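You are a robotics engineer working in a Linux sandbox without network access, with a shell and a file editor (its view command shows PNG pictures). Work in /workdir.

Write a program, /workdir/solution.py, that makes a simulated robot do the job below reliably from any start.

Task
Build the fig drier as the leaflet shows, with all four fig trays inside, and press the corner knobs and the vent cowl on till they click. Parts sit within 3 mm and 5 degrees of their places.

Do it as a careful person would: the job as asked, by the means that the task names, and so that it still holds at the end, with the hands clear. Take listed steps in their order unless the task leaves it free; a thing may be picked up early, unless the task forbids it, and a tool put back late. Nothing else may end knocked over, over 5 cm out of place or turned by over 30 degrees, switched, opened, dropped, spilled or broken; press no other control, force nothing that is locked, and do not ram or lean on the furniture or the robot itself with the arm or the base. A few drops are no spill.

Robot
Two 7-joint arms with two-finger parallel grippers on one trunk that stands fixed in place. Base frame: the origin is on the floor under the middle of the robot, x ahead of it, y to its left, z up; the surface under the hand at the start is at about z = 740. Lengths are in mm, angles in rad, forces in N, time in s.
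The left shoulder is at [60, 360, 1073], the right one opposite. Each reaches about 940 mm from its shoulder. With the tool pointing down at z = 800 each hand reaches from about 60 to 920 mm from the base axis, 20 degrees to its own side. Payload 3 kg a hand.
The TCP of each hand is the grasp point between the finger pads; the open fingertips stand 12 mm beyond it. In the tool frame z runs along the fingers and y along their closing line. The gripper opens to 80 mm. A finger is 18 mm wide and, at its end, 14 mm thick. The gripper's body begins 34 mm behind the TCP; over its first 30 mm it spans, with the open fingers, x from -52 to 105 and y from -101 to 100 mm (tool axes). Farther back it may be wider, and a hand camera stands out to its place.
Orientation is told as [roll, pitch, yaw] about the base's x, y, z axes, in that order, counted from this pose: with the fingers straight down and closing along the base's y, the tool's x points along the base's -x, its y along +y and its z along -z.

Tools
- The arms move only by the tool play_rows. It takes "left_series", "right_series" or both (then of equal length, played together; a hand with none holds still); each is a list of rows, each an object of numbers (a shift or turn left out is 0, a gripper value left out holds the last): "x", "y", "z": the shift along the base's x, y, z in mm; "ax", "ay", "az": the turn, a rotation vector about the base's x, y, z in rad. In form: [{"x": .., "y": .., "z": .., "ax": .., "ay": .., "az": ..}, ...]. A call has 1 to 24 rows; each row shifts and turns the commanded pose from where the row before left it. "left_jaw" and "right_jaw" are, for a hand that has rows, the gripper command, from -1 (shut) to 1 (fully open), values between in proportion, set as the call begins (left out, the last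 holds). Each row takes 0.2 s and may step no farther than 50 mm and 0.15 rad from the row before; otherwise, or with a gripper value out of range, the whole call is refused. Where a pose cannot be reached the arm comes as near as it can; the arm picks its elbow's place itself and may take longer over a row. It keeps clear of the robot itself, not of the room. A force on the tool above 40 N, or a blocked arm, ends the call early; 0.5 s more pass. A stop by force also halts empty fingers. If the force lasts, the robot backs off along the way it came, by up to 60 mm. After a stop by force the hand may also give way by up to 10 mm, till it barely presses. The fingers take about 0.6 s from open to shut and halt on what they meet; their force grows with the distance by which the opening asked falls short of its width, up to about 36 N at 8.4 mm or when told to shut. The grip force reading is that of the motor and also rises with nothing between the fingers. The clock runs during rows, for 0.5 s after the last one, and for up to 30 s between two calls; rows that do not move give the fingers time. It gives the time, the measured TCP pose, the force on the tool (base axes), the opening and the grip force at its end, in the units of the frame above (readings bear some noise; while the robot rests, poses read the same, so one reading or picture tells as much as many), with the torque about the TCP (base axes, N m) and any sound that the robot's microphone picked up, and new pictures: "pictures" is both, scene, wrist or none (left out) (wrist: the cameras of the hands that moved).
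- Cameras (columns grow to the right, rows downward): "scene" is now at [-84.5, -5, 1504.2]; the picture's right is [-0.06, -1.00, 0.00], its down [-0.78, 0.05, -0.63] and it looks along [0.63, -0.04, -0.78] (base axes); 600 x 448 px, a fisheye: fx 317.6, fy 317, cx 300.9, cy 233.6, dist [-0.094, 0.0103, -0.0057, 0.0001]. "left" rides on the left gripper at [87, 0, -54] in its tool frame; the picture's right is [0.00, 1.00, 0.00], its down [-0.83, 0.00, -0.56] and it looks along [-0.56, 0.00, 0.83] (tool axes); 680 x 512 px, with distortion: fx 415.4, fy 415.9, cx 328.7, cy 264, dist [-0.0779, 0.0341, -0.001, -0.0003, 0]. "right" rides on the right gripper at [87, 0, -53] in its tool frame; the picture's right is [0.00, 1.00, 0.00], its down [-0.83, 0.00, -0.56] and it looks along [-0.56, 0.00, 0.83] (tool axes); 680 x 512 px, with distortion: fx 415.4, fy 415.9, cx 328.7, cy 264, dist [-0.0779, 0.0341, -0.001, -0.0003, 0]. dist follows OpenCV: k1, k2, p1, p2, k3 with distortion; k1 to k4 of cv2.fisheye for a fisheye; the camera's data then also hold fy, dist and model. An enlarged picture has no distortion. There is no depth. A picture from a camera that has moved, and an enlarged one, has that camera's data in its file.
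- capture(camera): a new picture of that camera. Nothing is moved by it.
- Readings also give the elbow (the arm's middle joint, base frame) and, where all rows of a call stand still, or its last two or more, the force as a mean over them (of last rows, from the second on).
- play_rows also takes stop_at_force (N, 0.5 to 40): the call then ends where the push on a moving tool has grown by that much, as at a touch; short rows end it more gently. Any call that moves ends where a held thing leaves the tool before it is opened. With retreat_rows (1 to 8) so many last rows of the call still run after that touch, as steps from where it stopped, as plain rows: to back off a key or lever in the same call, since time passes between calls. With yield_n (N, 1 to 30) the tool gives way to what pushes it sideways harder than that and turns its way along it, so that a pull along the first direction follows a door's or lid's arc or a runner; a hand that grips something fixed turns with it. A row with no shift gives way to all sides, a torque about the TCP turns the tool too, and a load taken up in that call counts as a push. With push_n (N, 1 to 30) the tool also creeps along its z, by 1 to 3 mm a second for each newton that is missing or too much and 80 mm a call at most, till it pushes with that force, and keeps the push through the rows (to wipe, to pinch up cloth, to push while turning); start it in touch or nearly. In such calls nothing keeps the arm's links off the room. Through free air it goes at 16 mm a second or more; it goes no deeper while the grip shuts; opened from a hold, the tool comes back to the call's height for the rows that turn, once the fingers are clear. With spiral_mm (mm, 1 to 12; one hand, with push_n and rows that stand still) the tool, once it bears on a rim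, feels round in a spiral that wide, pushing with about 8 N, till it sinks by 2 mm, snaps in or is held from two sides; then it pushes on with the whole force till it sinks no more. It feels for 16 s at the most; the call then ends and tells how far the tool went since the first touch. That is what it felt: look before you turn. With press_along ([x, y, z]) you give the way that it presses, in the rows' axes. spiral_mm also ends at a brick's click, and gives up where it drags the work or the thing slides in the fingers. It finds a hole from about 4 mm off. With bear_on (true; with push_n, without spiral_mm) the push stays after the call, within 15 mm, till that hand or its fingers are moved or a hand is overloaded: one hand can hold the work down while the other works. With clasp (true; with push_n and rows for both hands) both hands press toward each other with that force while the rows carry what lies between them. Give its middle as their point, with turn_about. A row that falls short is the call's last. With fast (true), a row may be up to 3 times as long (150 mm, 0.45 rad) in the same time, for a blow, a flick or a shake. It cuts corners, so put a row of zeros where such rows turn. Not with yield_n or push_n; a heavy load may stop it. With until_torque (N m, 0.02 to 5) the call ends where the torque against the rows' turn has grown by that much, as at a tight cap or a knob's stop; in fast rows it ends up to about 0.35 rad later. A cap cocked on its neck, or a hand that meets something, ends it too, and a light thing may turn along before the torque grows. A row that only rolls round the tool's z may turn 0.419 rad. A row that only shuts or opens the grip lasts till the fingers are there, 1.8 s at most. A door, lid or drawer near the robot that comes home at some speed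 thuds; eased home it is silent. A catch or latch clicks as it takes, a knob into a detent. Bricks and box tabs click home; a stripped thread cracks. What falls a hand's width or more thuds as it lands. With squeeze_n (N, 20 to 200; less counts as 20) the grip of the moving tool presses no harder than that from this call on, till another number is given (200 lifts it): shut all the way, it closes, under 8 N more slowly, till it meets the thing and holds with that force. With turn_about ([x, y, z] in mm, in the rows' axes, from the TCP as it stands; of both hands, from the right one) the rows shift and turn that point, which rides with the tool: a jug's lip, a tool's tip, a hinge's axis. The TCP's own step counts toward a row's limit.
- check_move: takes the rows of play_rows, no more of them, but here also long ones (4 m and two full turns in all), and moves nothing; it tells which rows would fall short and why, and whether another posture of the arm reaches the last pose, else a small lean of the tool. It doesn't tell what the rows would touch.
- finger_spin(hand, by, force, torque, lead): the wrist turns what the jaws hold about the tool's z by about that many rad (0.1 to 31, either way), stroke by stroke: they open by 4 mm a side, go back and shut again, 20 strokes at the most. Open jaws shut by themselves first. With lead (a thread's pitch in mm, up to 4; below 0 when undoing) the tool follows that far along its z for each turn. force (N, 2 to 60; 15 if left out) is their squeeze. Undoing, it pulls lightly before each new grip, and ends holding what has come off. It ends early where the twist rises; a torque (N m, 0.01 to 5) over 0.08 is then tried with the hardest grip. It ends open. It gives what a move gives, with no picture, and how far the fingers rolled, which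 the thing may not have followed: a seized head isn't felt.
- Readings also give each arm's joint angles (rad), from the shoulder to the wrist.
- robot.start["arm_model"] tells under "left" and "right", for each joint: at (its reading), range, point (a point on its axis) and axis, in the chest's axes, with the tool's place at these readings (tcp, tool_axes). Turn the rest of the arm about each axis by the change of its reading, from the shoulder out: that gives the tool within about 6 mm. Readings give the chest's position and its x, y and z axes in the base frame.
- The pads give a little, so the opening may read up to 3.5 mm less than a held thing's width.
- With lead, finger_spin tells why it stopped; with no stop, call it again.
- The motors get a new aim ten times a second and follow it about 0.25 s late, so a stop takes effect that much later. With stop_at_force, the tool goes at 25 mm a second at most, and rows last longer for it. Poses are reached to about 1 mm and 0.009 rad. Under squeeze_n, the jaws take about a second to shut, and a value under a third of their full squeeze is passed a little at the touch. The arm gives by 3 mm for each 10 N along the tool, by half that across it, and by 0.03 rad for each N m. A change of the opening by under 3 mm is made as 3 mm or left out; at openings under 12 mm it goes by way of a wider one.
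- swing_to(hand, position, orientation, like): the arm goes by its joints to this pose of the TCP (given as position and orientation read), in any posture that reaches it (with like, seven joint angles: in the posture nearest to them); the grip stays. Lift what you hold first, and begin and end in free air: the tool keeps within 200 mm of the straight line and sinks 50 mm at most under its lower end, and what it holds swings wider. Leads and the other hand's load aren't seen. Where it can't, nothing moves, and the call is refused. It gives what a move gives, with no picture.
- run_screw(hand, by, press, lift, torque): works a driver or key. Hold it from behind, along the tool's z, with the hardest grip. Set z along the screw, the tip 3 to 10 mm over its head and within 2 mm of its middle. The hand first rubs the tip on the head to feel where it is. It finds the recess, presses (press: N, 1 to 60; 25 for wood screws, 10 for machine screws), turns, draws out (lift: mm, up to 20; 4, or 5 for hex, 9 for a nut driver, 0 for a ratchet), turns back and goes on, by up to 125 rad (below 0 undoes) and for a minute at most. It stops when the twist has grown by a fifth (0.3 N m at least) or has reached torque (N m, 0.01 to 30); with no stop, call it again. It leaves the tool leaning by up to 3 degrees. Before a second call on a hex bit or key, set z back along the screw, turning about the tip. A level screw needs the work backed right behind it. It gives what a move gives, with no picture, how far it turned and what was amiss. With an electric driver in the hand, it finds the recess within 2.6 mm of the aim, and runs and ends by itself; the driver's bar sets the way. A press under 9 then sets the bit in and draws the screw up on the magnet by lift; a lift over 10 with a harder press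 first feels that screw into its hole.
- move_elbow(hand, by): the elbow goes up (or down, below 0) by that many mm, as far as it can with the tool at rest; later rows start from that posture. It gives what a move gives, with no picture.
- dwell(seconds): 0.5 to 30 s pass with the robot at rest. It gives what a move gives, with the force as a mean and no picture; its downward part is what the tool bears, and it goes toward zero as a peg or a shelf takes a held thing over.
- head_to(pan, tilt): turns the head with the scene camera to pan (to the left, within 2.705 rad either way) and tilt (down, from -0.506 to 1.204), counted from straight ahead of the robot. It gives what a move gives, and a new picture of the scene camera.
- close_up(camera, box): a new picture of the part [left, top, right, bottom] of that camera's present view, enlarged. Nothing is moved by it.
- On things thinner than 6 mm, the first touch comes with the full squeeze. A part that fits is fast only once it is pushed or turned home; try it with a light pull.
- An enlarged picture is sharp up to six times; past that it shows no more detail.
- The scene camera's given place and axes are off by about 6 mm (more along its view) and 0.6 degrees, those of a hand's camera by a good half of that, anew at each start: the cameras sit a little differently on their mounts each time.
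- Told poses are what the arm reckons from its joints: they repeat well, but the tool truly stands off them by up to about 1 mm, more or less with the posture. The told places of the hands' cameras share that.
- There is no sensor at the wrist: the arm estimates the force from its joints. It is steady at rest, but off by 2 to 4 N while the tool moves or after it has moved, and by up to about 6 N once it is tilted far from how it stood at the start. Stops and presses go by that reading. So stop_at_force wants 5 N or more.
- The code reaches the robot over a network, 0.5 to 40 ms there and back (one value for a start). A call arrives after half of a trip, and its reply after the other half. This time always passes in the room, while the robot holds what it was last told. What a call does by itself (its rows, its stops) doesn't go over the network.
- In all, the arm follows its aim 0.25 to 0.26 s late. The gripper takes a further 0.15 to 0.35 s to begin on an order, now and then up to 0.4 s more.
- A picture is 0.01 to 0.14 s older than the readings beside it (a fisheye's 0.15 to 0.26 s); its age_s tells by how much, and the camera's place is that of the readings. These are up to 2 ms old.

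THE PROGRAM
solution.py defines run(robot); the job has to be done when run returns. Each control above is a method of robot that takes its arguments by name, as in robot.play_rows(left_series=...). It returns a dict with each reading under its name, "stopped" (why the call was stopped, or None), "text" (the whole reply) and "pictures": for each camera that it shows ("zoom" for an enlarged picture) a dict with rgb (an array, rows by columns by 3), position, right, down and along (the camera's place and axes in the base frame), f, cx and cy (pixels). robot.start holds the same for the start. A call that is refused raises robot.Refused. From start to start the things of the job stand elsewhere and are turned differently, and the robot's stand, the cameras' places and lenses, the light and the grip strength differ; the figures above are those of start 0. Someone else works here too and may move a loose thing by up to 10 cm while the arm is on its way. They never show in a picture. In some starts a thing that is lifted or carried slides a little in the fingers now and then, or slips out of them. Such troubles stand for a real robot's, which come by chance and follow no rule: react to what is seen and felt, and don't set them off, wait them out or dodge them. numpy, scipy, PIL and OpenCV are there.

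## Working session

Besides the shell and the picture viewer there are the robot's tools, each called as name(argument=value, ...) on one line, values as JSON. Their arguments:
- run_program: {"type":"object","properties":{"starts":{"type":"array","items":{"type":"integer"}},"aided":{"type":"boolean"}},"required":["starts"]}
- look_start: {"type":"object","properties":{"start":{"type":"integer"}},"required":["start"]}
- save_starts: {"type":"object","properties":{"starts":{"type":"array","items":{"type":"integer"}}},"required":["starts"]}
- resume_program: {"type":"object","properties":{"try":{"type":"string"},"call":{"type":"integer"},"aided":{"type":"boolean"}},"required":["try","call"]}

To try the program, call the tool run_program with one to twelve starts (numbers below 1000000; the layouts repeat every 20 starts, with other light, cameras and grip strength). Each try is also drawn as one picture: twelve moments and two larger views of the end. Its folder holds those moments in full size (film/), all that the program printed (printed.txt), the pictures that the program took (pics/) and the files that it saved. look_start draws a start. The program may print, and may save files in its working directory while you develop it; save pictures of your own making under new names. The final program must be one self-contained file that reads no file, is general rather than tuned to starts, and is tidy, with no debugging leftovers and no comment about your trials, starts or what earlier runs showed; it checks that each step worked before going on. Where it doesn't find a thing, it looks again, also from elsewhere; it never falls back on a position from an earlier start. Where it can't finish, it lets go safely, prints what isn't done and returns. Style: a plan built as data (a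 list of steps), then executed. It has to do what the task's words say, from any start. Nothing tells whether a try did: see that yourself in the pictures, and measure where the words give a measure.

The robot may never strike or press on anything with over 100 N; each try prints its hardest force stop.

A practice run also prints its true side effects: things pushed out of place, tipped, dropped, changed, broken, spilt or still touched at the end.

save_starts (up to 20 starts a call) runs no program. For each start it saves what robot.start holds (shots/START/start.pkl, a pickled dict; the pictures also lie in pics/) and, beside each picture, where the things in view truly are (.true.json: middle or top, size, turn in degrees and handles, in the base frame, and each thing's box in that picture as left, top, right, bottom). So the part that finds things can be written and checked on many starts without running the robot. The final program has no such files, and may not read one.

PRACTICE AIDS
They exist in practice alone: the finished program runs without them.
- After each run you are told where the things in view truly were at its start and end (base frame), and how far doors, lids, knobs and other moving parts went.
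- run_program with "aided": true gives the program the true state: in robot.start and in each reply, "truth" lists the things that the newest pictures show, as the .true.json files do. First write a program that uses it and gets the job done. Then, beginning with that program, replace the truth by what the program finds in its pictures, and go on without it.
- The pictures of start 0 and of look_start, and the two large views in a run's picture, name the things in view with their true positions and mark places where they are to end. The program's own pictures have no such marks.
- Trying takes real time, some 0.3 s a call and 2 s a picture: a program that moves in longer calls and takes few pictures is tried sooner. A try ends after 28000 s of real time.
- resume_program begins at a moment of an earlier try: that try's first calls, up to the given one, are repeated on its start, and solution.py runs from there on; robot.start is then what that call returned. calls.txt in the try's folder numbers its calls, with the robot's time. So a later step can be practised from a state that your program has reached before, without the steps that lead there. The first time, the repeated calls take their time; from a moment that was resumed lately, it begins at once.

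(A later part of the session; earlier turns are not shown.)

```bash
cd /workdir && cat src/00* src/10_geometry.py src/20_shapes.py 2>/dev/null
```

```text
"""Builds the fig drier as its leaflet shows. Lengths are in mm, angles in rad."""
import itertools
import math
from dataclasses import dataclass, field
from functools import cached_property, lru_cache

import cv2
import numpy as np
from scipy import ndimage
from scipy.optimize import least_squares
from scipy.spatial.transform import Rotation

# ---------------------------------------------------------------- poses

IDENTITY = np.eye(4)
UP = np.array([0.0, 0.0, 1.0])
QUARTER = math.pi / 2


def motion(step):
    """The pose of a shift and a rotation vector."""
    result = np.eye(4)
    result[:3, :3] = Rotation.from_rotvec(step[3:6]).as_matrix()
    result[:3, 3] = step[:3]
    return result


def step_of(pose):
    """The shift and the rotation vector of a pose."""
    return np.r_[pose[:3, 3], Rotation.from_matrix(pose[:3, :3]).as_rotvec()]


def at(x=0.0, y=0.0, z=0.0, yaw=0.0):
    cos, sin = math.cos(yaw), math.sin(yaw)
    return np.array([[cos, -sin, 0.0, x], [sin, cos, 0.0, y], [0.0, 0.0, 1.0, z], [0.0, 0.0, 0.0, 1.0]])


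def pitched(angle):
    return motion([0.0, 0.0, 0.0, 0.0, angle, 0.0])


def rolled(angle):
    return motion([0.0, 0.0, 0.0, angle, 0.0, 0.0])


def raised(pose, height):
    return at(z=height) @ pose


def backed(pose, distance):
    """The pose shifted along its own z."""
    return pose @ at(z=distance)


def inverse(pose):
    return np.linalg.inv(pose)


def moved(pose, points):
    return np.asarray(points, float) @ pose[:3, :3].T + pose[:3, 3]


def yaw_of(pose):
    """The turn about z that is left when the pose is set upright the shortest way."""
    return math.atan2(pose[1, 0] - pose[0, 1], pose[0, 0] + pose[1, 1])


def tilt_of(pose):
    return math.acos(max(-1.0, min(1.0, pose[2, 2])))


def upright(pose, z=None):
    return at(pose[0, 3], pose[1, 3], pose[2, 3] if z is None else z, yaw_of(pose))


def wrapped(angle, period=2 * math.pi):
    return (angle + period / 2) % period - period / 2


def apart(one, other):
    """The level distance between two poses."""
    return float(np.linalg.norm(one[:2, 3] - other[:2, 3]))


def misfit_of(pose, goal):
    """The distance and the angle between two poses."""
    step = step_of(inverse(goal) @ pose)
    return np.linalg.norm(step.reshape(2, 3), axis=1)


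def turns(count):
    return np.arange(count) * 2 * math.pi / count


def circle(radius, z, count=8):
    return [(radius * math.cos(turn), radius * math.sin(turn), z) for turn in turns(count)]


def both(*values):
    """Every combination of signs of the values."""
    return list(itertools.product(*[(value, -value) for value in values]))


# ---------------------------------------------------------------- shapes


def box(x0, x1, y0, y1, z0, z1):
    return np.sort([[x0, y0, z0], [x1, y1, z1]], axis=0).astype(float)


class Shape:
    """Boxes, upright rods (x, y, z0, z1, radius), level rings (x, y, z, radius) and edgeless meshes."""

    def __init__(self, boxes=(), rods=(), rings=(), meshes=(), step=4.0):
        self.boxes, self.rods = [*boxes, *meshes], list(rods)
        points, ways = [np.zeros((0, 3))], [np.zeros((0, 3))]
        for low, high in boxes:
            for axis in range(3):
                length = high[axis] - low[axis]
                count = int(max(3, length / step)) if length > 3 else 0
                for u, v in itertools.product((low, high), repeat=2):
                    line = np.zeros((count, 3))
                    line[:, axis] = np.linspace(low[axis], high[axis], count + 2)[1:-1]
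                    line[:, axis - 1], line[:, axis - 2] = u[axis - 1], v[axis - 2]
                    points.append(line)
                    ways.append(np.tile(np.eye(3)[axis], (count, 1)))
        for x, y, z, radius in rings:
            turn = turns(int(max(20, 2.5 * radius)))
            points.append([x, y, z] + radius * np.c_[np.cos(turn), np.sin(turn), 0 * turn])
            ways.append(np.c_[-np.sin(turn), np.cos(turn), 0 * turn])
        self.points, self.ways = np.vstack(points), np.vstack(ways)

    @staticmethod
    def joined(members, edgeless=()):
        """One shape of several (shape, pose), each turned by whole quarters at most."""
        whole = Shape()
        for shape, pose in (*members, *edgeless):
            whole.boxes += [np.sort(moved(pose, corners), axis=0) for corners in shape.boxes]
        for shape, pose in members:
            whole.rods += [(*moved(pose, (x, y, z0)), z1 + pose[2, 3], radius) for x, y, z0, z1, radius in shape.rods]
            whole.points = np.vstack([whole.points, moved(pose, shape.points)])
            whole.ways = np.vstack([whole.ways, shape.ways @ pose[:3, :3].T])
        return whole

    @cached_property
    def skin(self):
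        """Points all over the surface."""
        points = [np.zeros((0, 3))]
        for low, high in self.boxes:
            grid = np.array(list(itertools.product(*map(np.linspace, low, high, 2 + (high - low).astype(int) // 8))))
            points.append(grid[((grid == low) | (grid == high)).any(1)])
        for x, y, z0, z1, radius in self.rods:
            points += [np.add(circle(share * radius, z, 16), (x, y, 0))
                       for share, z in ((0.5, z0), (1, z0), (1, (z0 + z1) / 2), (1, z1), (0.5, z1))]
        return np.vstack(points)

    @cached_property
    def bounds(self):
        return np.array([self.skin.min(0), self.skin.max(0)])

    def lowest(self, pose):
        return float((self.skin @ pose[2, :3]).min() + pose[2, 3])

    def gap(self, points):
        """How far the nearest of the points lies outside the shape's level outline."""
        return float((np.abs(points[..., :2]) - np.abs(self.bounds[:, :2]).max(0)).max(-1).min())

    def spans(self, origins, rays, margin):
        """For each box and rod, after how many of their lengths the rays enter it and leave it."""
        origins, rays = np.atleast_2d(origins).T.copy(), np.atleast_2d(rays).T.copy()
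        rays[np.abs(rays) < 1e-6] = 1e-6
        for low, high in self.boxes:
            a, b = (low[:, None] - margin - origins) / rays, (high[:, None] + margin - origins) / rays
            yield np.minimum(a, b).max(0), np.maximum(a, b).min(0)
        for x, y, z0, z1, radius in self.rods:
            offset = origins[:2] - [[x], [y]]
            square = (rays[:2] ** 2).sum(0)
            middle = -(rays[:2] * offset).sum(0) / square
            half = np.sqrt(np.maximum(middle ** 2 - ((offset ** 2).sum(0) - (radius + margin) ** 2) / square, 0))
            a, b = (z0 - margin - origins[2]) / rays[2], (z1 + margin - origins[2]) / rays[2]
            yield np.maximum(middle - half, np.minimum(a, b)), np.minimum(middle + half, np.maximum(a, b))

    def depth(self, eye, points, margin=-0.03):
        """The share of the way from the eye to each point after which the shape is met (all in its own frame)."""
        nearest = np.full(len(points), np.inf)
        for enter, leave in self.spans(eye, points - eye, margin):
            nearest = np.where((enter < leave) & (leave > 0), np.minimum(nearest, enter), nearest)
        return nearest

    def escape(self, pose, way, points, margin):
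        """How far the shape has to go that way from a pose until it is past all of the points."""
        back = inverse(pose)
        return max(float(leave[enter < leave].max(initial=0.0))
                   for enter, leave in self.spans(moved(back, points), -back[:3, :3] @ way, margin))

    def edges(self, eye):
        """Points on the edges that show from the eye, and the edges' directions there."""
        points, ways = [self.points], [self.ways]
        for x, y, z0, z1, radius in self.rods:
            distance = math.hypot(eye[0] - x, eye[1] - y)
            if distance > 1.5 * radius and z1 - z0 > 5:
                heights = np.linspace(z0, z1, 10)[1:-1]
                for side in (1, -1):
                    turn = math.atan2(eye[1] - y, eye[0] - x) + side * math.acos(radius / distance)
                    points.append([(x + radius * math.cos(turn), y + radius * math.sin(turn), z) for z in heights])
                    ways.append(np.tile([0.0, 0.0, 1.0], (len(heights), 1)))
        points, ways = np.vstack(points), np.vstack(ways)
        shown = self.depth(eye, points) >= 1
        return points[shown], ways[shown]


# Every part has its origin in the middle of the face that it stands on. The drier is as wide as
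# the base's x and opens along its y. A side frame's x points into the drier.
POST_X, POST_Y = 84.0, 68.0
GROOVE_Y = 67.1
RUNNER_TOPS = (16.0, 48.0, 80.0, 112.0)
BASE_HEIGHT, FRAME_HEIGHT, SCREEN_HEIGHT, TRAY_HEIGHT, ROOF_HEIGHT = 18.0, 141.7, 140.0, 18.0, 8.0
PEG_BELOW, PEG_ABOVE = 14.0, 18.2
TRAY_DEPTH, TRAY_WALL = 121.0, 7.0
COLLAR_TOP, SPIGOT = 24.0, 10.0
FIGS = [(0.0, 0.0)] + [(x, y) for x in (42.0, -42.0) for y in (34.0, 0.0, -34.0)]

BASE = Shape(boxes=[box(-108, 108, -90, 90, 0, BASE_HEIGHT), box(-60, 60, -52, 52, 17, 18.4)],
             rings=[(x, y, BASE_HEIGHT, 4.85) for x, y in both(POST_X, POST_Y)])
FRAME = Shape(
    boxes=[box(-8, 8, -56, 56, 128, FRAME_HEIGHT)]
    + [box(x0, x1, side * y0, side * y1, 0, FRAME_HEIGHT) for side in (1, -1)
       for x0, x1, y0, y1 in ((-8, 6, 56, 80), (6, 12, 56, 62.4), (6, 12, 71.8, 80))]
    + [box(12, 21, -60, 60, top - 6, top - 0.2) for top in RUNNER_TOPS]
    + [box(-2, 12, -56, 56, top - 6, top + 5.6) for top in RUNNER_TOPS],
    rods=[(0, y, z0, z1, 4.5) for y in (POST_Y, -POST_Y)
          for z0, z1 in ((FRAME_HEIGHT, FRAME_HEIGHT + PEG_ABOVE - 3), (3 - PEG_BELOW, 0))],
    rings=[(0, y, FRAME_HEIGHT + PEG_ABOVE, 2.95) for y in (POST_Y, -POST_Y)],
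    meshes=[box(-3, -2, -56, 56, 0, 128)], step=5.0)
SCREEN = Shape(boxes=[box(-4, 4, side * 64, side * 77, 0, SCREEN_HEIGHT) for side in (1, -1)]
               + [box(-4, 4, -64, 64, z, z + 13) for z in (0, SCREEN_HEIGHT - 13)],
               meshes=[box(-0.5, 0.5, -64, 64, 13, SCREEN_HEIGHT - 13)], step=3.0)
TRAY = Shape(boxes=[box(side * 63, side * 70, -60.5, 60.5, 0, TRAY_HEIGHT) for side in (1, -1)]
             + [box(-63, 63, side * 53.5, side * 60.5, 0, TRAY_HEIGHT) for side in (1, -1)],
             rings=[(x, y, 15.6, 16.0) for x, y in FIGS], meshes=[box(-63, 63, -53.5, 53.5, 0, 1)])
ROOF = Shape(boxes=[box(-100, 100, -83, 83, 0, ROOF_HEIGHT)], rods=[(0, 0, ROOF_HEIGHT, COLLAR_TOP, 18.0)],
             rings=[(x, y, ROOF_HEIGHT, 5.25) for x, y in both(POST_X, POST_Y)]
             + [(0, 0, COLLAR_TOP, 18.0), (0, 0, COLLAR_TOP, 13.0)])
KNOB = Shape(rods=[(0, 0, 0, 16, 11.0), (0, 0, 16, 20, 6.4)],
             rings=[(0, 0, 0, 11.0), (0, 0, 0, 4.85), (0, 0, 16, 11.0), (0, 0, 20, 6.5)])
COWL = Shape(rods=[(0, 0, 0, 10, 12.0), (0, 0, 10, 23.4, 17.5), (0, 0, 23.4, 26.7, 21.0), (0, 0, 31, 35, 3.0)],
             rings=[(0, 0, 0, 12.0), (0, 0, 10, 17.5), (0, 0, 23.4, 21.0), (0, 0, 26.7, 21.0)])
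RACK = Shape(boxes=[box(-100, 100, -90, 90, 0, 18)])
FRAMES_IN_RACK = (at(-85.5, 0, 22), at(75.5, 0, 22, math.pi))
SCREENS_IN_RACK = (at(-25, 0, 5), at(25, 0, 5))
FULL_RACK = Shape.joined([(RACK, IDENTITY)] + [(FRAME, pose) for pose in FRAMES_IN_RACK]
                         + [(SCREEN, pose) for pose in SCREENS_IN_RACK])
FINGERTIP = 12.0    # beyond the grasp point
FINGER_BACK = 53.0  # from the grasp point to the back of a fully open finger


@lru_cache(maxsize=None)
def hand_shape(opening):
    """The gripper about its grasp point: z is up the fingers, y across them, the camera is at -x."""
    fingers = [box(-half, half, side * opening / 2, side * (opening / 2 + thickness), z0, z1) for side in (1, -1)
               for half, thickness, z0, z1 in ((9, 14, -FINGERTIP, 2), (10, 20, 2, 14), (11, 26, 14, 34))]
    return Shape(meshes=fingers + [box(-32, 32, -101, 101, 34, 100), box(-105, 52, -17, 17, 36, 80),
                                   box(-48, 48, -48, 48, 100, 260), box(-35, 35, -88, 0, 95, 140)])
```

```bash
cd /workdir && cat src/30_vision.py src/40_finding.py
```

```text
# ---------------------------------------------------------------- pictures


class View:
    """A picture with its camera; mount_error corrects the camera's told pose, hands are (shape, pose) in its way."""

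    def __init__(self, picture, mount_error=IDENTITY, hands=()):
        self.picture, self.hands, self.told = picture, list(hands), np.eye(4)
        axes = np.column_stack([picture[name] for name in ("right", "down", "along")])
        self.told[:3, :3] = Rotation.from_matrix(axes).as_matrix()
        self.told[:3, 3] = picture["position"]
        self.pose = self.told @ mount_error
        self.focal = np.array([picture["f"], picture.get("fy", picture["f"])], float)
        self.centre = np.array([picture["cx"], picture["cy"]], float)
        self.lens = picture.get("model")
        self.distortion = picture.get("dist")
        self.image = cv2.GaussianBlur(np.asarray(picture["rgb"], np.float32), (0, 0), 0.7)
        self.root = np.sqrt(self.image)
        self.size = np.array(self.image.shape[1::-1])
        self.blurred = {}

    @cached_property
    def tones(self):
        return tones(self.image)

    def edges(self, blur):
        """For eight directions, at half the size, how much an edge across that direction stands out nearby."""
        blur = max(1, round(blur / 2))
        if blur not in self.blurred:
            slopes = np.stack([cv2.Sobel(self.root, -1, *order, scale=0.25) for order in ((1, 0), (0, 1))], -1)
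            maps = np.array([cv2.pyrDown(np.minimum(np.linalg.norm(slopes @ way, axis=2), 1))
                             for way in np.float32(circle(1, 0, 16))[:8, :2]])
            self.blurred[blur] = np.array([cv2.GaussianBlur(edge, (0, 0), blur - 0.5) - cv2.blur(edge, (6 * blur + 3,) * 2)
                                           for edge in maps - np.roll(maps, 4, 0)])
        return self.blurred[blur]

    def depth(self, blockers, points, margin):
        """The share of the way to each point after which one of the blockers or hands is met."""
        ends = np.vstack([self.pose[:3, 3], points])
        nearest = np.full(len(points), np.inf)
        for shape, pose in (*self.hands, *blockers):
            local = moved(inverse(pose), ends)
            nearest = np.minimum(nearest, shape.depth(local[0], local[1:], margin))
        return nearest

    def pixels(self, points, pose=IDENTITY):
        """Where points, given in the frame of pose, show in the picture."""
        local = moved(inverse(self.pose) @ pose, points)
        flat = local[..., :2] / np.maximum(local[..., 2:], 1e-3)
        square = (flat ** 2).sum(-1, keepdims=True)
        if self.lens == "fisheye":
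            radius = np.sqrt(square) + 1e-9
            angle = np.arctan(radius)
            flat = flat * angle * np.polyval([*self.distortion[::-1], 1], angle ** 2) / radius
        elif self.distortion is not None:
            k1, k2, p1, p2, k3 = self.distortion
            square = np.minimum(square, 2.0)
            x, y = np.clip(flat[..., :1], -2, 2), np.clip(flat[..., 1:], -2, 2)
            flat = flat * np.polyval([k3, k2, k1, 1], square) + np.concatenate(
                [2 * p1 * x * y + p2 * (square + 2 * x * x), p1 * (square + 2 * y * y) + 2 * p2 * x * y], -1)
        return flat * self.focal + self.centre

    def inside(self, pixels, border=3):
        return ((pixels > border) & (pixels < self.size - 1 - border)).all(-1)

    def box_around(self, points):
        """The part of the picture that holds these points, as far as they are in it."""
        pixels = np.clip(self.pixels(points), 0, self.size - 1)
        half = np.clip(1.1 * (np.ptp(pixels, axis=0) / self.size).max(), 0.17, 1.0) * (self.size - 1) / 2
        middle = np.clip((pixels.min(0) + pixels.max(0)) / 2, half, self.size - 1 - half)
        return [int(value) for value in (*(middle - half + 0.5), *(middle + half + 0.5))]

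    def sample(self, pixels):
        pixels = np.clip(pixels, -1e4, 1e4).astype(np.float32)
        return cv2.remap(self.root, pixels[..., 0], pixels[..., 1], cv2.INTER_LINEAR, borderMode=cv2.BORDER_REPLICATE)


class Trace:
    """The edges of a shape in a view, each matched to the picture's nearest clear edge."""

    def __init__(self, view, shape, pose, blockers, reach):
        points, ways = shape.edges(moved(inverse(pose), view.pose[:3, 3]))
        keep = view.inside(view.pixels(points, pose)) & (view.depth(blockers, moved(pose, points), 0.5 * reach) >= 1)
        points, ways = points[keep], ways[keep]
        self.view, self.points = view, points
        self.pixels = view.pixels(points, pose)
        along = view.pixels(points + 0.01 * ways, pose) - self.pixels
        along /= np.linalg.norm(along, axis=1, keepdims=True) + 1e-12
        self.across = np.c_[-along[:, 1], along[:, 0]]
        self.scale = view.focal[0] / np.maximum(moved(inverse(view.pose) @ pose, points)[:, 2], 1.0)
        self.reach = np.maximum(2.0, reach * self.scale)
        self.offset, self.strength = self.match(along) if len(points) else (np.zeros(0), np.zeros(0))

    def match(self, along):
        steps = np.arange(-2 * math.ceil(self.reach.max()) - 4, 2 * math.ceil(self.reach.max()) + 5) / 2
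        line = self.pixels[:, None] + steps[None, :, None] * self.across[:, None]
        profile = sum(self.view.sample(line + side * along[:, None]) for side in (-2, 0, 2)) / 3
        slope = np.linalg.norm(profile[:, 4:] - profile[:, :-4], axis=2)
        left, middle, right = slope[:, :-2], slope[:, 1:-1], slope[:, 2:]
        steps = steps[3:-3]
        share = steps / self.reach[:, None]
        merit = middle * (middle >= left) * (middle >= right) * (np.abs(share) <= 1) * np.exp(-share ** 2)
        best = (np.arange(len(merit)), merit.argmax(1))
        bend = np.minimum(left[best] - 2 * middle[best] + right[best], -1e-6)
        offset = steps[best[1]] + 0.25 * np.clip((left[best] - right[best]) / bend, -2, 2)
        return offset, np.minimum(middle[best] * (merit[best] > 0), 1.0)

    def shift(self, pose):
        """How far each edge point moves across its edge when the shape takes this pose."""
        return ((self.view.pixels(self.points, pose) - self.pixels) * self.across).sum(1)

    def agreement(self):
        """For each edge point, how clearly the picture has an edge just there (0 to 1)."""
        return self.strength * (np.abs(self.offset) < np.maximum(0.8, 0.3 * self.scale))


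COARSE = (4.0, 3.0, 2.0, 1.5, 1.0, 0.6, 0.6)
FINE = (1.5, 1.0, 0.6, 0.6)


def agreement_of(traces):
    """The share of the traces' edges that the pictures bear out."""
    values = np.concatenate([trace.agreement() for trace in traces])
    return float(values.mean()) if len(values) >= 8 else 0.0


def adjust(sights, place, spread, reaches=COARSE, start=None):
    """Finds the unknowns for which the shapes' edges lie on those in the pictures.

    sights: (view, shape, blockers) each; place(unknowns) gives a pose for each sight; spread is how
    far from zero each unknown is expected. Returns the unknowns and a trace for each sight.
    """
    spread = np.asarray(spread, float)
    unknowns = np.zeros(len(spread)) if start is None else np.array(start, float)
    for reach in reaches:
        traces = [Trace(view, shape, pose, blockers, reach)
                  for (view, shape, blockers), pose in zip(sights, place(unknowns))]
        offset, strength, scale, window = (np.concatenate([getattr(trace, name) for trace in traces])
                                           for name in ("offset", "strength", "scale", "reach"))
        slopes = np.column_stack([
            np.concatenate([trace.shift(pose) for trace, pose in zip(traces, place(unknowns + step))]) / 1e-3
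            for step in 1e-3 * np.diag(spread)])
        trust = strength ** 2 / (1.0 + (0.25 * scale) ** 2)
        change = np.zeros(len(spread))
        for tolerance in (1.0, 1.0, 0.6, 0.6, 0.4, 0.4, 0.4):
            weight = trust / (1 + ((offset - slopes @ change) / (tolerance * window)) ** 2) ** 2
            change = np.linalg.solve(slopes.T @ (slopes * weight[:, None]) + np.eye(len(spread)),
                                     slopes.T @ (weight * offset) - unknowns / spread)
        unknowns = unknowns + change * spread
    return unknowns, traces


def best_of(*fits):
    return max(fits, key=lambda result: result[1])


def fit(views, shape, guess, spread, blockers=(), reaches=COARSE, starts=(None,)):
    """The pose of a shape near a guess, and its agreement; spread is along and about its own axes."""
    sights = [(view, shape, blockers) for view in views]
    found = [adjust(sights, lambda step: [guess @ motion(step)] * len(views), spread, reaches, start)
             for start in starts]
    return best_of(*((guess @ motion(step), agreement_of(traces)) for step, traces in found))


def scan(views, shape, guess, spread, blockers=(), count=4000):
    """Like fit, for a guess that may be far off: tries many poses against blurred edges and improves the best."""
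    random, middle = np.random.default_rng(0), shape.bounds.mean(0)
    pivot, samples = guess @ at(*middle), []
    for trace in (Trace(view, shape, guess, blockers, 1.0) for view in views):
        some = random.permutation(len(trace.points))[:300 if len(views) < 3 else 120]
        ways = np.round(np.arctan2(*trace.across[some].T[::-1]) * 8 / math.pi).astype(int) % 8
        samples += [(trace.view, trace.points[some] - middle, ways, trace.scale.mean())] if len(some) else []

    def merits(steps, blur):
        total = np.zeros(len(steps))
        for view, points, ways, scale in samples:
            places = points @ Rotation.from_rotvec(-steps[:, 3:]).as_matrix() + steps[:, None, :3]
            pixels = np.clip(view.pixels(places, pivot) + 1, 0, view.size - 1).astype(int) // 2
            total += view.edges(blur * scale)[ways, pixels[..., 1], pixels[..., 0]].sum(1)
        return total

    steps = spread * random.normal(size=(count, 6))
    for blur, most in ((3.0, 400), (2.0, 100), (1.0, 20)):
        scores = np.concatenate([merits(some, blur) for some in np.array_split(steps, 1 + len(steps) // 2000)])
        steps, scores = steps[np.argsort(-scores)[:most]], -np.sort(-scores)[:most]
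        stride = np.minimum(spread, 0.7 * blur * np.repeat((1.0, 1 / (shape.bounds[1] - middle).max()), 3))
        for _ in range(12):
            trials = steps + stride * random.normal(size=steps.shape)
            gains = np.maximum(merits(trials, blur) - scores, 0)
            steps, scores = np.where(gains[:, None] > 0, trials, steps), scores + gains
    found = pivot @ motion(steps[scores.argmax()]) @ at(*-middle)
    return fit(views, shape, found, np.minimum(spread, (3, 3, 3, 0.1, 0.1, 0.1)), blockers, COARSE[2:])


# ---------------------------------------------------------------- finding parts by their colours


def ramp(value, low, high):
    return np.clip((value - low) / (high - low), 0, 1).astype(np.float32)


def chroma(image, floor):
    """Red over green, green over blue and the brightness, as logarithms."""
    logs = np.log(image + floor)
    return np.dstack([logs[..., 0] - logs[..., 1], logs[..., 1] - logs[..., 2], logs[..., 1]])


def tones(image):
    """For each pixel, how much it has each of the parts' colours, judged against the table's grey."""
    sample = image[::4, ::4].reshape(-1, 3)
    sample = sample[sample[:, 1] > 0.37 * np.percentile(sample[:, 1], 95)]
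    casts, grey = chroma(sample, 6.0)[0, :, :2], np.full(3, 150.0)
    for width in (0.3, 0.15, 0.1):
        near = (np.abs(casts - chroma(grey, 6.0)[0, 0, :2]) < width).all(1)
        if near.sum() > 50:
            grey = np.median(sample[near], 0)
    red, yellow, light = np.moveaxis(chroma(image / grey, 0.08), 2, 0)
    warm = ramp(red + 0.25 * yellow, 0.1, 0.22) * ramp(red, 0.02, 0.1) * ramp(light, -1.8, -1.3)
    maps = {"red": ramp(red, 0.33, 0.48), "warm": warm, "green": ramp(-red, 0.1, 0.22),
            "wood": warm * ramp(-red, -0.6, -0.45), "brown": ramp(red, 0.12, 0.22) * ramp(-light, 0.05, 0.25),
            "dark": ramp(-light, 0.2, 0.7) * (1 - warm), "light": ramp(light, -0.4, -0.1) * (1 - warm),
            "table": ramp(light, -0.6, -0.3) * ramp(-light, -0.32, -0.18) * (1 - warm)}
    maps["metal"] = (1 - maps["table"]) * (1 - warm)
    return {**maps, **{"not " + name: 1 - value for name, value in maps.items()}}


def spread_out(z, *points):
    return [(x, y, z) for point in points for x, y in set(both(*point))]


# Colours that a part shows, and where. The first entry holds however the part is turned.
# Round parts have their x toward the camera.
BASE_MARKS = [("dark", circle(36, 18, 6)), ("wood", spread_out(18, (70, 0), (0, 62), (100, 0), (0, 82))),
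              ("dark", spread_out(18, (54, 46))), ("wood", spread_out(18, (102, 50), (60, 84), (102, 84))),
              ("not wood", spread_out(18, (56, 25), (25, 48)))]
ROOF_MARKS = [("red", circle(55, 8, 6)), ("red", spread_out(8, (94, 77), (94, 30), (40, 77))),
              ("not red", circle(15, 24, 6)), ("not red", spread_out(8, (114, 50), (60, 97)))]
TRAY_MARKS = [("red", circle(6, 15, 4)), ("red", spread_out(15, (42, 0), (42, 34))),
              ("not red", spread_out(15, (0, 34), (21, 17), (21, 40))),
              ("red", spread_out(15, (36, 34), (48, 34), (42, 28), (42, 40))),
              ("wood", spread_out(18, (66.5, 0), (66.5, 40), (0, 57), (40, 57)))]
RACK_MARKS = [("not light", circle(12, 100, 4)), ("green", spread_out(144, (25, 0))),
              ("green", spread_out(144, (25, 40), (25, 72))), ("wood", spread_out(163, (80, 0), (80, 40), (80, 74))),
              ("green", [point for z in (40, 80, 120) for point in spread_out(z, (25, 75))]),
              ("not light", spread_out(18, (100, 84), (50, 84), (0, 84)))]
KNOB_MARKS = [("brown", [(0, 0, 10)]), ("brown", [(0, 7, 10), (0, -7, 10), (8, 0, 6), (-3, 0, 17)]),
              ("not warm", [(0, 18, 10), (0, -18, 10), (22, 0, 0), (-20, 0, 20)]),
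              ("not warm", [(14, 15, 2), (14, -15, 2), (-14, 15, 18), (-14, -15, 18)]),
              ("table", circle(34, 8))]
COWL_MARKS = [("dark", [(17, y, 15) for y in (-8, -4, 0, 4, 8)]), ("light", circle(12, 30, 6)),
              ("table", [(0, 32, 10), (0, -32, 10), (30, 0, 0), (20, 24, 0), (20, -24, 0), (-32, 0, 26)]),
              ("not dark", [(17, y, 15) for y in (-34, -28, 28, 34)]), ("not warm", circle(26, 12))]
LEAST_LIKENESS = 0.15


def likeness(views, marks, spots):
    """How well the views show these marks at each spot (x, y, z, yaw); unseen marks count half."""
    score = np.ones(len(spots))
    for tone, points in marks:
        alive = np.flatnonzero(score > 0.1)
        x, y, z = np.array(points, float).T
        cos, sin = np.cos(spots[alive, 3:]), np.sin(spots[alive, 3:])
        places = spots[alive, None, :3] + np.dstack([cos * x - sin * y, sin * x + cos * y, z + 0 * cos])
        total, seen = np.full(places.shape[:2], 0.005), np.full(places.shape[:2], 0.01)
        for view in views:
            pixels = view.pixels(places)
            inside = view.inside(pixels)
            total[inside] += view.tones[tone][tuple(pixels[inside].round().astype(int).T[::-1])]
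            seen += inside
        score[alive] *= (total / seen).mean(1)
    return score * (score > 0.1)


def search(views, kind, low, high, z, cell=3.0):
    """Poses between two corners at which the views show a kind's colours, each with its score."""
    x, y = (grid.ravel() for grid in np.mgrid[low[0]:high[0]:cell, low[1]:high[1]:cell])
    eye = views[0].pose[:3, 3]
    spots = np.c_[x, y, z + 0 * x, np.arctan2(eye[1] - y, eye[0] - x)]
    spots = spots[np.any([view.inside(view.pixels(spots[:, :3])) for view in views], axis=0)]
    spots = spots[likeness(views, kind.marks[:1], spots) > 0.4]
    if not kind.round:
        spots = np.c_[np.repeat(spots[:, :3], 36, 0), np.tile(turns(36) / 2, len(spots))]
    score = np.concatenate([likeness(views, kind.marks, some) for some in np.array_split(spots, 1 + len(spots) // 50000)])
    found = []
    while len(found) < 12 and score.max(initial=0) > LEAST_LIKENESS:
        best = spots[score.argmax()]
        offsets = np.c_[spots[:, :3] - best[:3], wrapped(spots[:, 3] - best[3], math.pi)]
        distance = np.linalg.norm(offsets[:, :2], axis=1)
        weight = np.maximum(score - 0.8 * score.max(), 0) * (distance < 15) * (np.abs(offsets[:, 3]) < 0.3)
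        found.append((at(*(best + weight @ offsets / weight.sum())), float(score.max())))
        score = score * (distance > kind.spacing)
    return found


# ---------------------------------------------------------------- finding a fallen part, however it lies

CELL = 4.0


def line(start, end, count):
    return list(np.linspace(start, end, count))


def ball(radius, z):
    ways = np.array([way for way in itertools.product((-1, 0, 1), repeat=3) if any(way)])
    return list(radius * ways / np.linalg.norm(ways, axis=1, keepdims=True) + (0, 0, z))


# Colours that fill a part's body, and where.
FRAME_CORE = [("wood", line((2, 68, -8), (2, 68, 152), 12) + line((2, -68, -8), (2, -68, 152), 12)
               + line((0, -48, 135), (0, 48, 135), 7)
               + [point for top in RUNNER_TOPS for point in line((9, -44, top - 2), (9, 44, top - 2), 5)]),
              ("not wood", [(2, y, z) for y in (100, -100) for z in (20, 70, 120)] + [(2, 0, -15), (2, 0, 160)])]
SCREEN_CORE = [("green", [point for y in (70.5, -70.5) for point in line((0, y, 6), (0, y, 134), 10)]
                + [point for z in (6.5, 133.5) for point in line((0, -57, z), (0, 57, z), 9)])]
TRAY_CORE = [("wood", spread_out(10, (66.5, 0), (66.5, 28), (66.5, 57), (0, 57), (22, 57), (44, 57))),
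             ("red", [(x, y, 13) for x, y in FIGS])]
KNOB_CORE = [("brown", ball(6, 10)), ("not brown", ball(24, 10))]
COWL_CORE = [("metal", ball(9, 19)), ("not metal", ball(36, 19))]


def evidence(views, blockers, names, low, high):
    """For each of these colours, a grid between two corners of how well all the views show it in each cell."""
    grid = np.mgrid[tuple(map(slice, low, high, [CELL] * 3))].astype(np.float32)
    points = grid.reshape(3, -1).T
    sums, seen = {name: np.zeros(len(points)) for name in names}, np.zeros(len(points))
    for view in views:
        columns, rows = np.mgrid[1:view.size[0]:3, 1:view.size[1]:3]
        rays = np.c_[(np.c_[columns.ravel(), rows.ravel()] - view.centre) / view.focal, np.ones(rows.size)]
        known = view.depth(blockers, moved(view.pose, rays), 1.0).reshape(rows.shape)
        pixels = view.pixels(points)
        shown = np.flatnonzero(view.inside(pixels))
        column, row = pixels[shown].round().astype(int).T
        behind = known[column // 3, row // 3] - moved(inverse(view.pose), points[shown])[:, 2]
        for name, total in sums.items():
            value = view.tones[name][row, column] * np.where(np.isfinite(behind), 0.6, 1.0)
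            total[shown] += (behind > 0) * np.log((value + 0.1) / 0.5)
        seen[shown] += behind > 0
    return {name: ((0.5 * np.exp(total / len(views)) - 0.1) * np.minimum(seen / 2, 1)).reshape(grid.shape[1:])
            for name, total in sums.items()}


class Hunt:
    """Looks between two corners for poses in which a kind's body fills what has its colours in all the views."""

    def __init__(self, views, blockers, kind, low, high):
        self.kind, self.low, self.random = kind, low, np.random.default_rng(0)
        self.grids = evidence(views, blockers, {name.removeprefix("not ") for name, _ in kind.core}, low, high)

    def jolted(self, poses, shift, turn):
        steps = self.random.normal(size=(2, len(poses), 3))
        poses = poses.copy()
        poses[:, :3, 3] += shift * steps[0]
        poses[:, :3, :3] = Rotation.from_rotvec(turn * steps[1] * (not self.kind.round)).as_matrix() @ poses[:, :3, :3]
        return poses

    def seeds(self, count=40000):
        """Poses of the body's middle, turned at random, that have one of its points in a likely cell."""
        name, points = self.kind.core[0]
        grid, choice = self.grids[name], self.random.choice
        poses = choice([at(yaw=yaw) @ flip for yaw in turns(24) for flip in self.kind.flips], count)
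        poses = self.jolted(poses, 0.0, self.random.uniform(0, 1, (count, 1)) ** 2)
        weights = grid.ravel() ** 4 + 1e-9
        cells = np.transpose(np.unravel_index(choice(grid.size, count, p=weights / weights.sum()), grid.shape))
        offsets = poses[:, :3, :3] @ (choice(points, count) - self.kind.middle)[..., None]
        poses[:, :3, 3] = self.low + CELL * cells - offsets[..., 0]
        return poses

    def merits(self, grids, poses):
        product = 1.0
        for name, points in self.kind.core:
            places = poses[:, :3, :3] @ (points - self.kind.middle).T + poses[:, :3, 3:] - self.low[:, None]
            values = ndimage.map_coordinates(grids[name.removeprefix("not ")], places.swapaxes(0, 1) / CELL, order=1)
            product = product * (1 - values if name.startswith("not ") else values).mean(1)
        return product

    def climb(self, poses, blur, most):
        """Improves the best few poses, in different places, step by step."""
        grids = {name: ndimage.gaussian_filter(grid, blur) for name, grid in self.grids.items()}
        merits = self.merits(grids, poses)
        order = np.argsort(-merits)
        keep = order[np.sort(np.unique(poses[order, :3, 3] // (CELL * blur), axis=0, return_index=True)[1])[:most]]
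        poses, merits = poses[keep], merits[keep]
        for size in np.geomspace(5 * blur, blur, 60):
            trials = self.jolted(poses, size, size / 80)
            gains = self.merits(grids, trials) - merits
            poses, merits = np.where(gains[:, None, None] > 0, trials, poses), merits + np.maximum(gains, 0)
        return poses, merits

    def guesses(self, count=3):
        """The likeliest poses, each in another place."""
        poses = self.seeds()
        for blur, most in ((1.5, 800), (1.0, 200), (0.5, 60)):
            poses, merits = self.climb(poses, blur, most)
        for _ in range(count):
            if merits.max() > LEAST_LIKENESS:
                best = poses[merits.argmax()]
                merits = merits * (np.linalg.norm(poses[:, :3, 3] - best[:3, 3], axis=1) > 30)
                yield best @ at(*-self.kind.middle)
```

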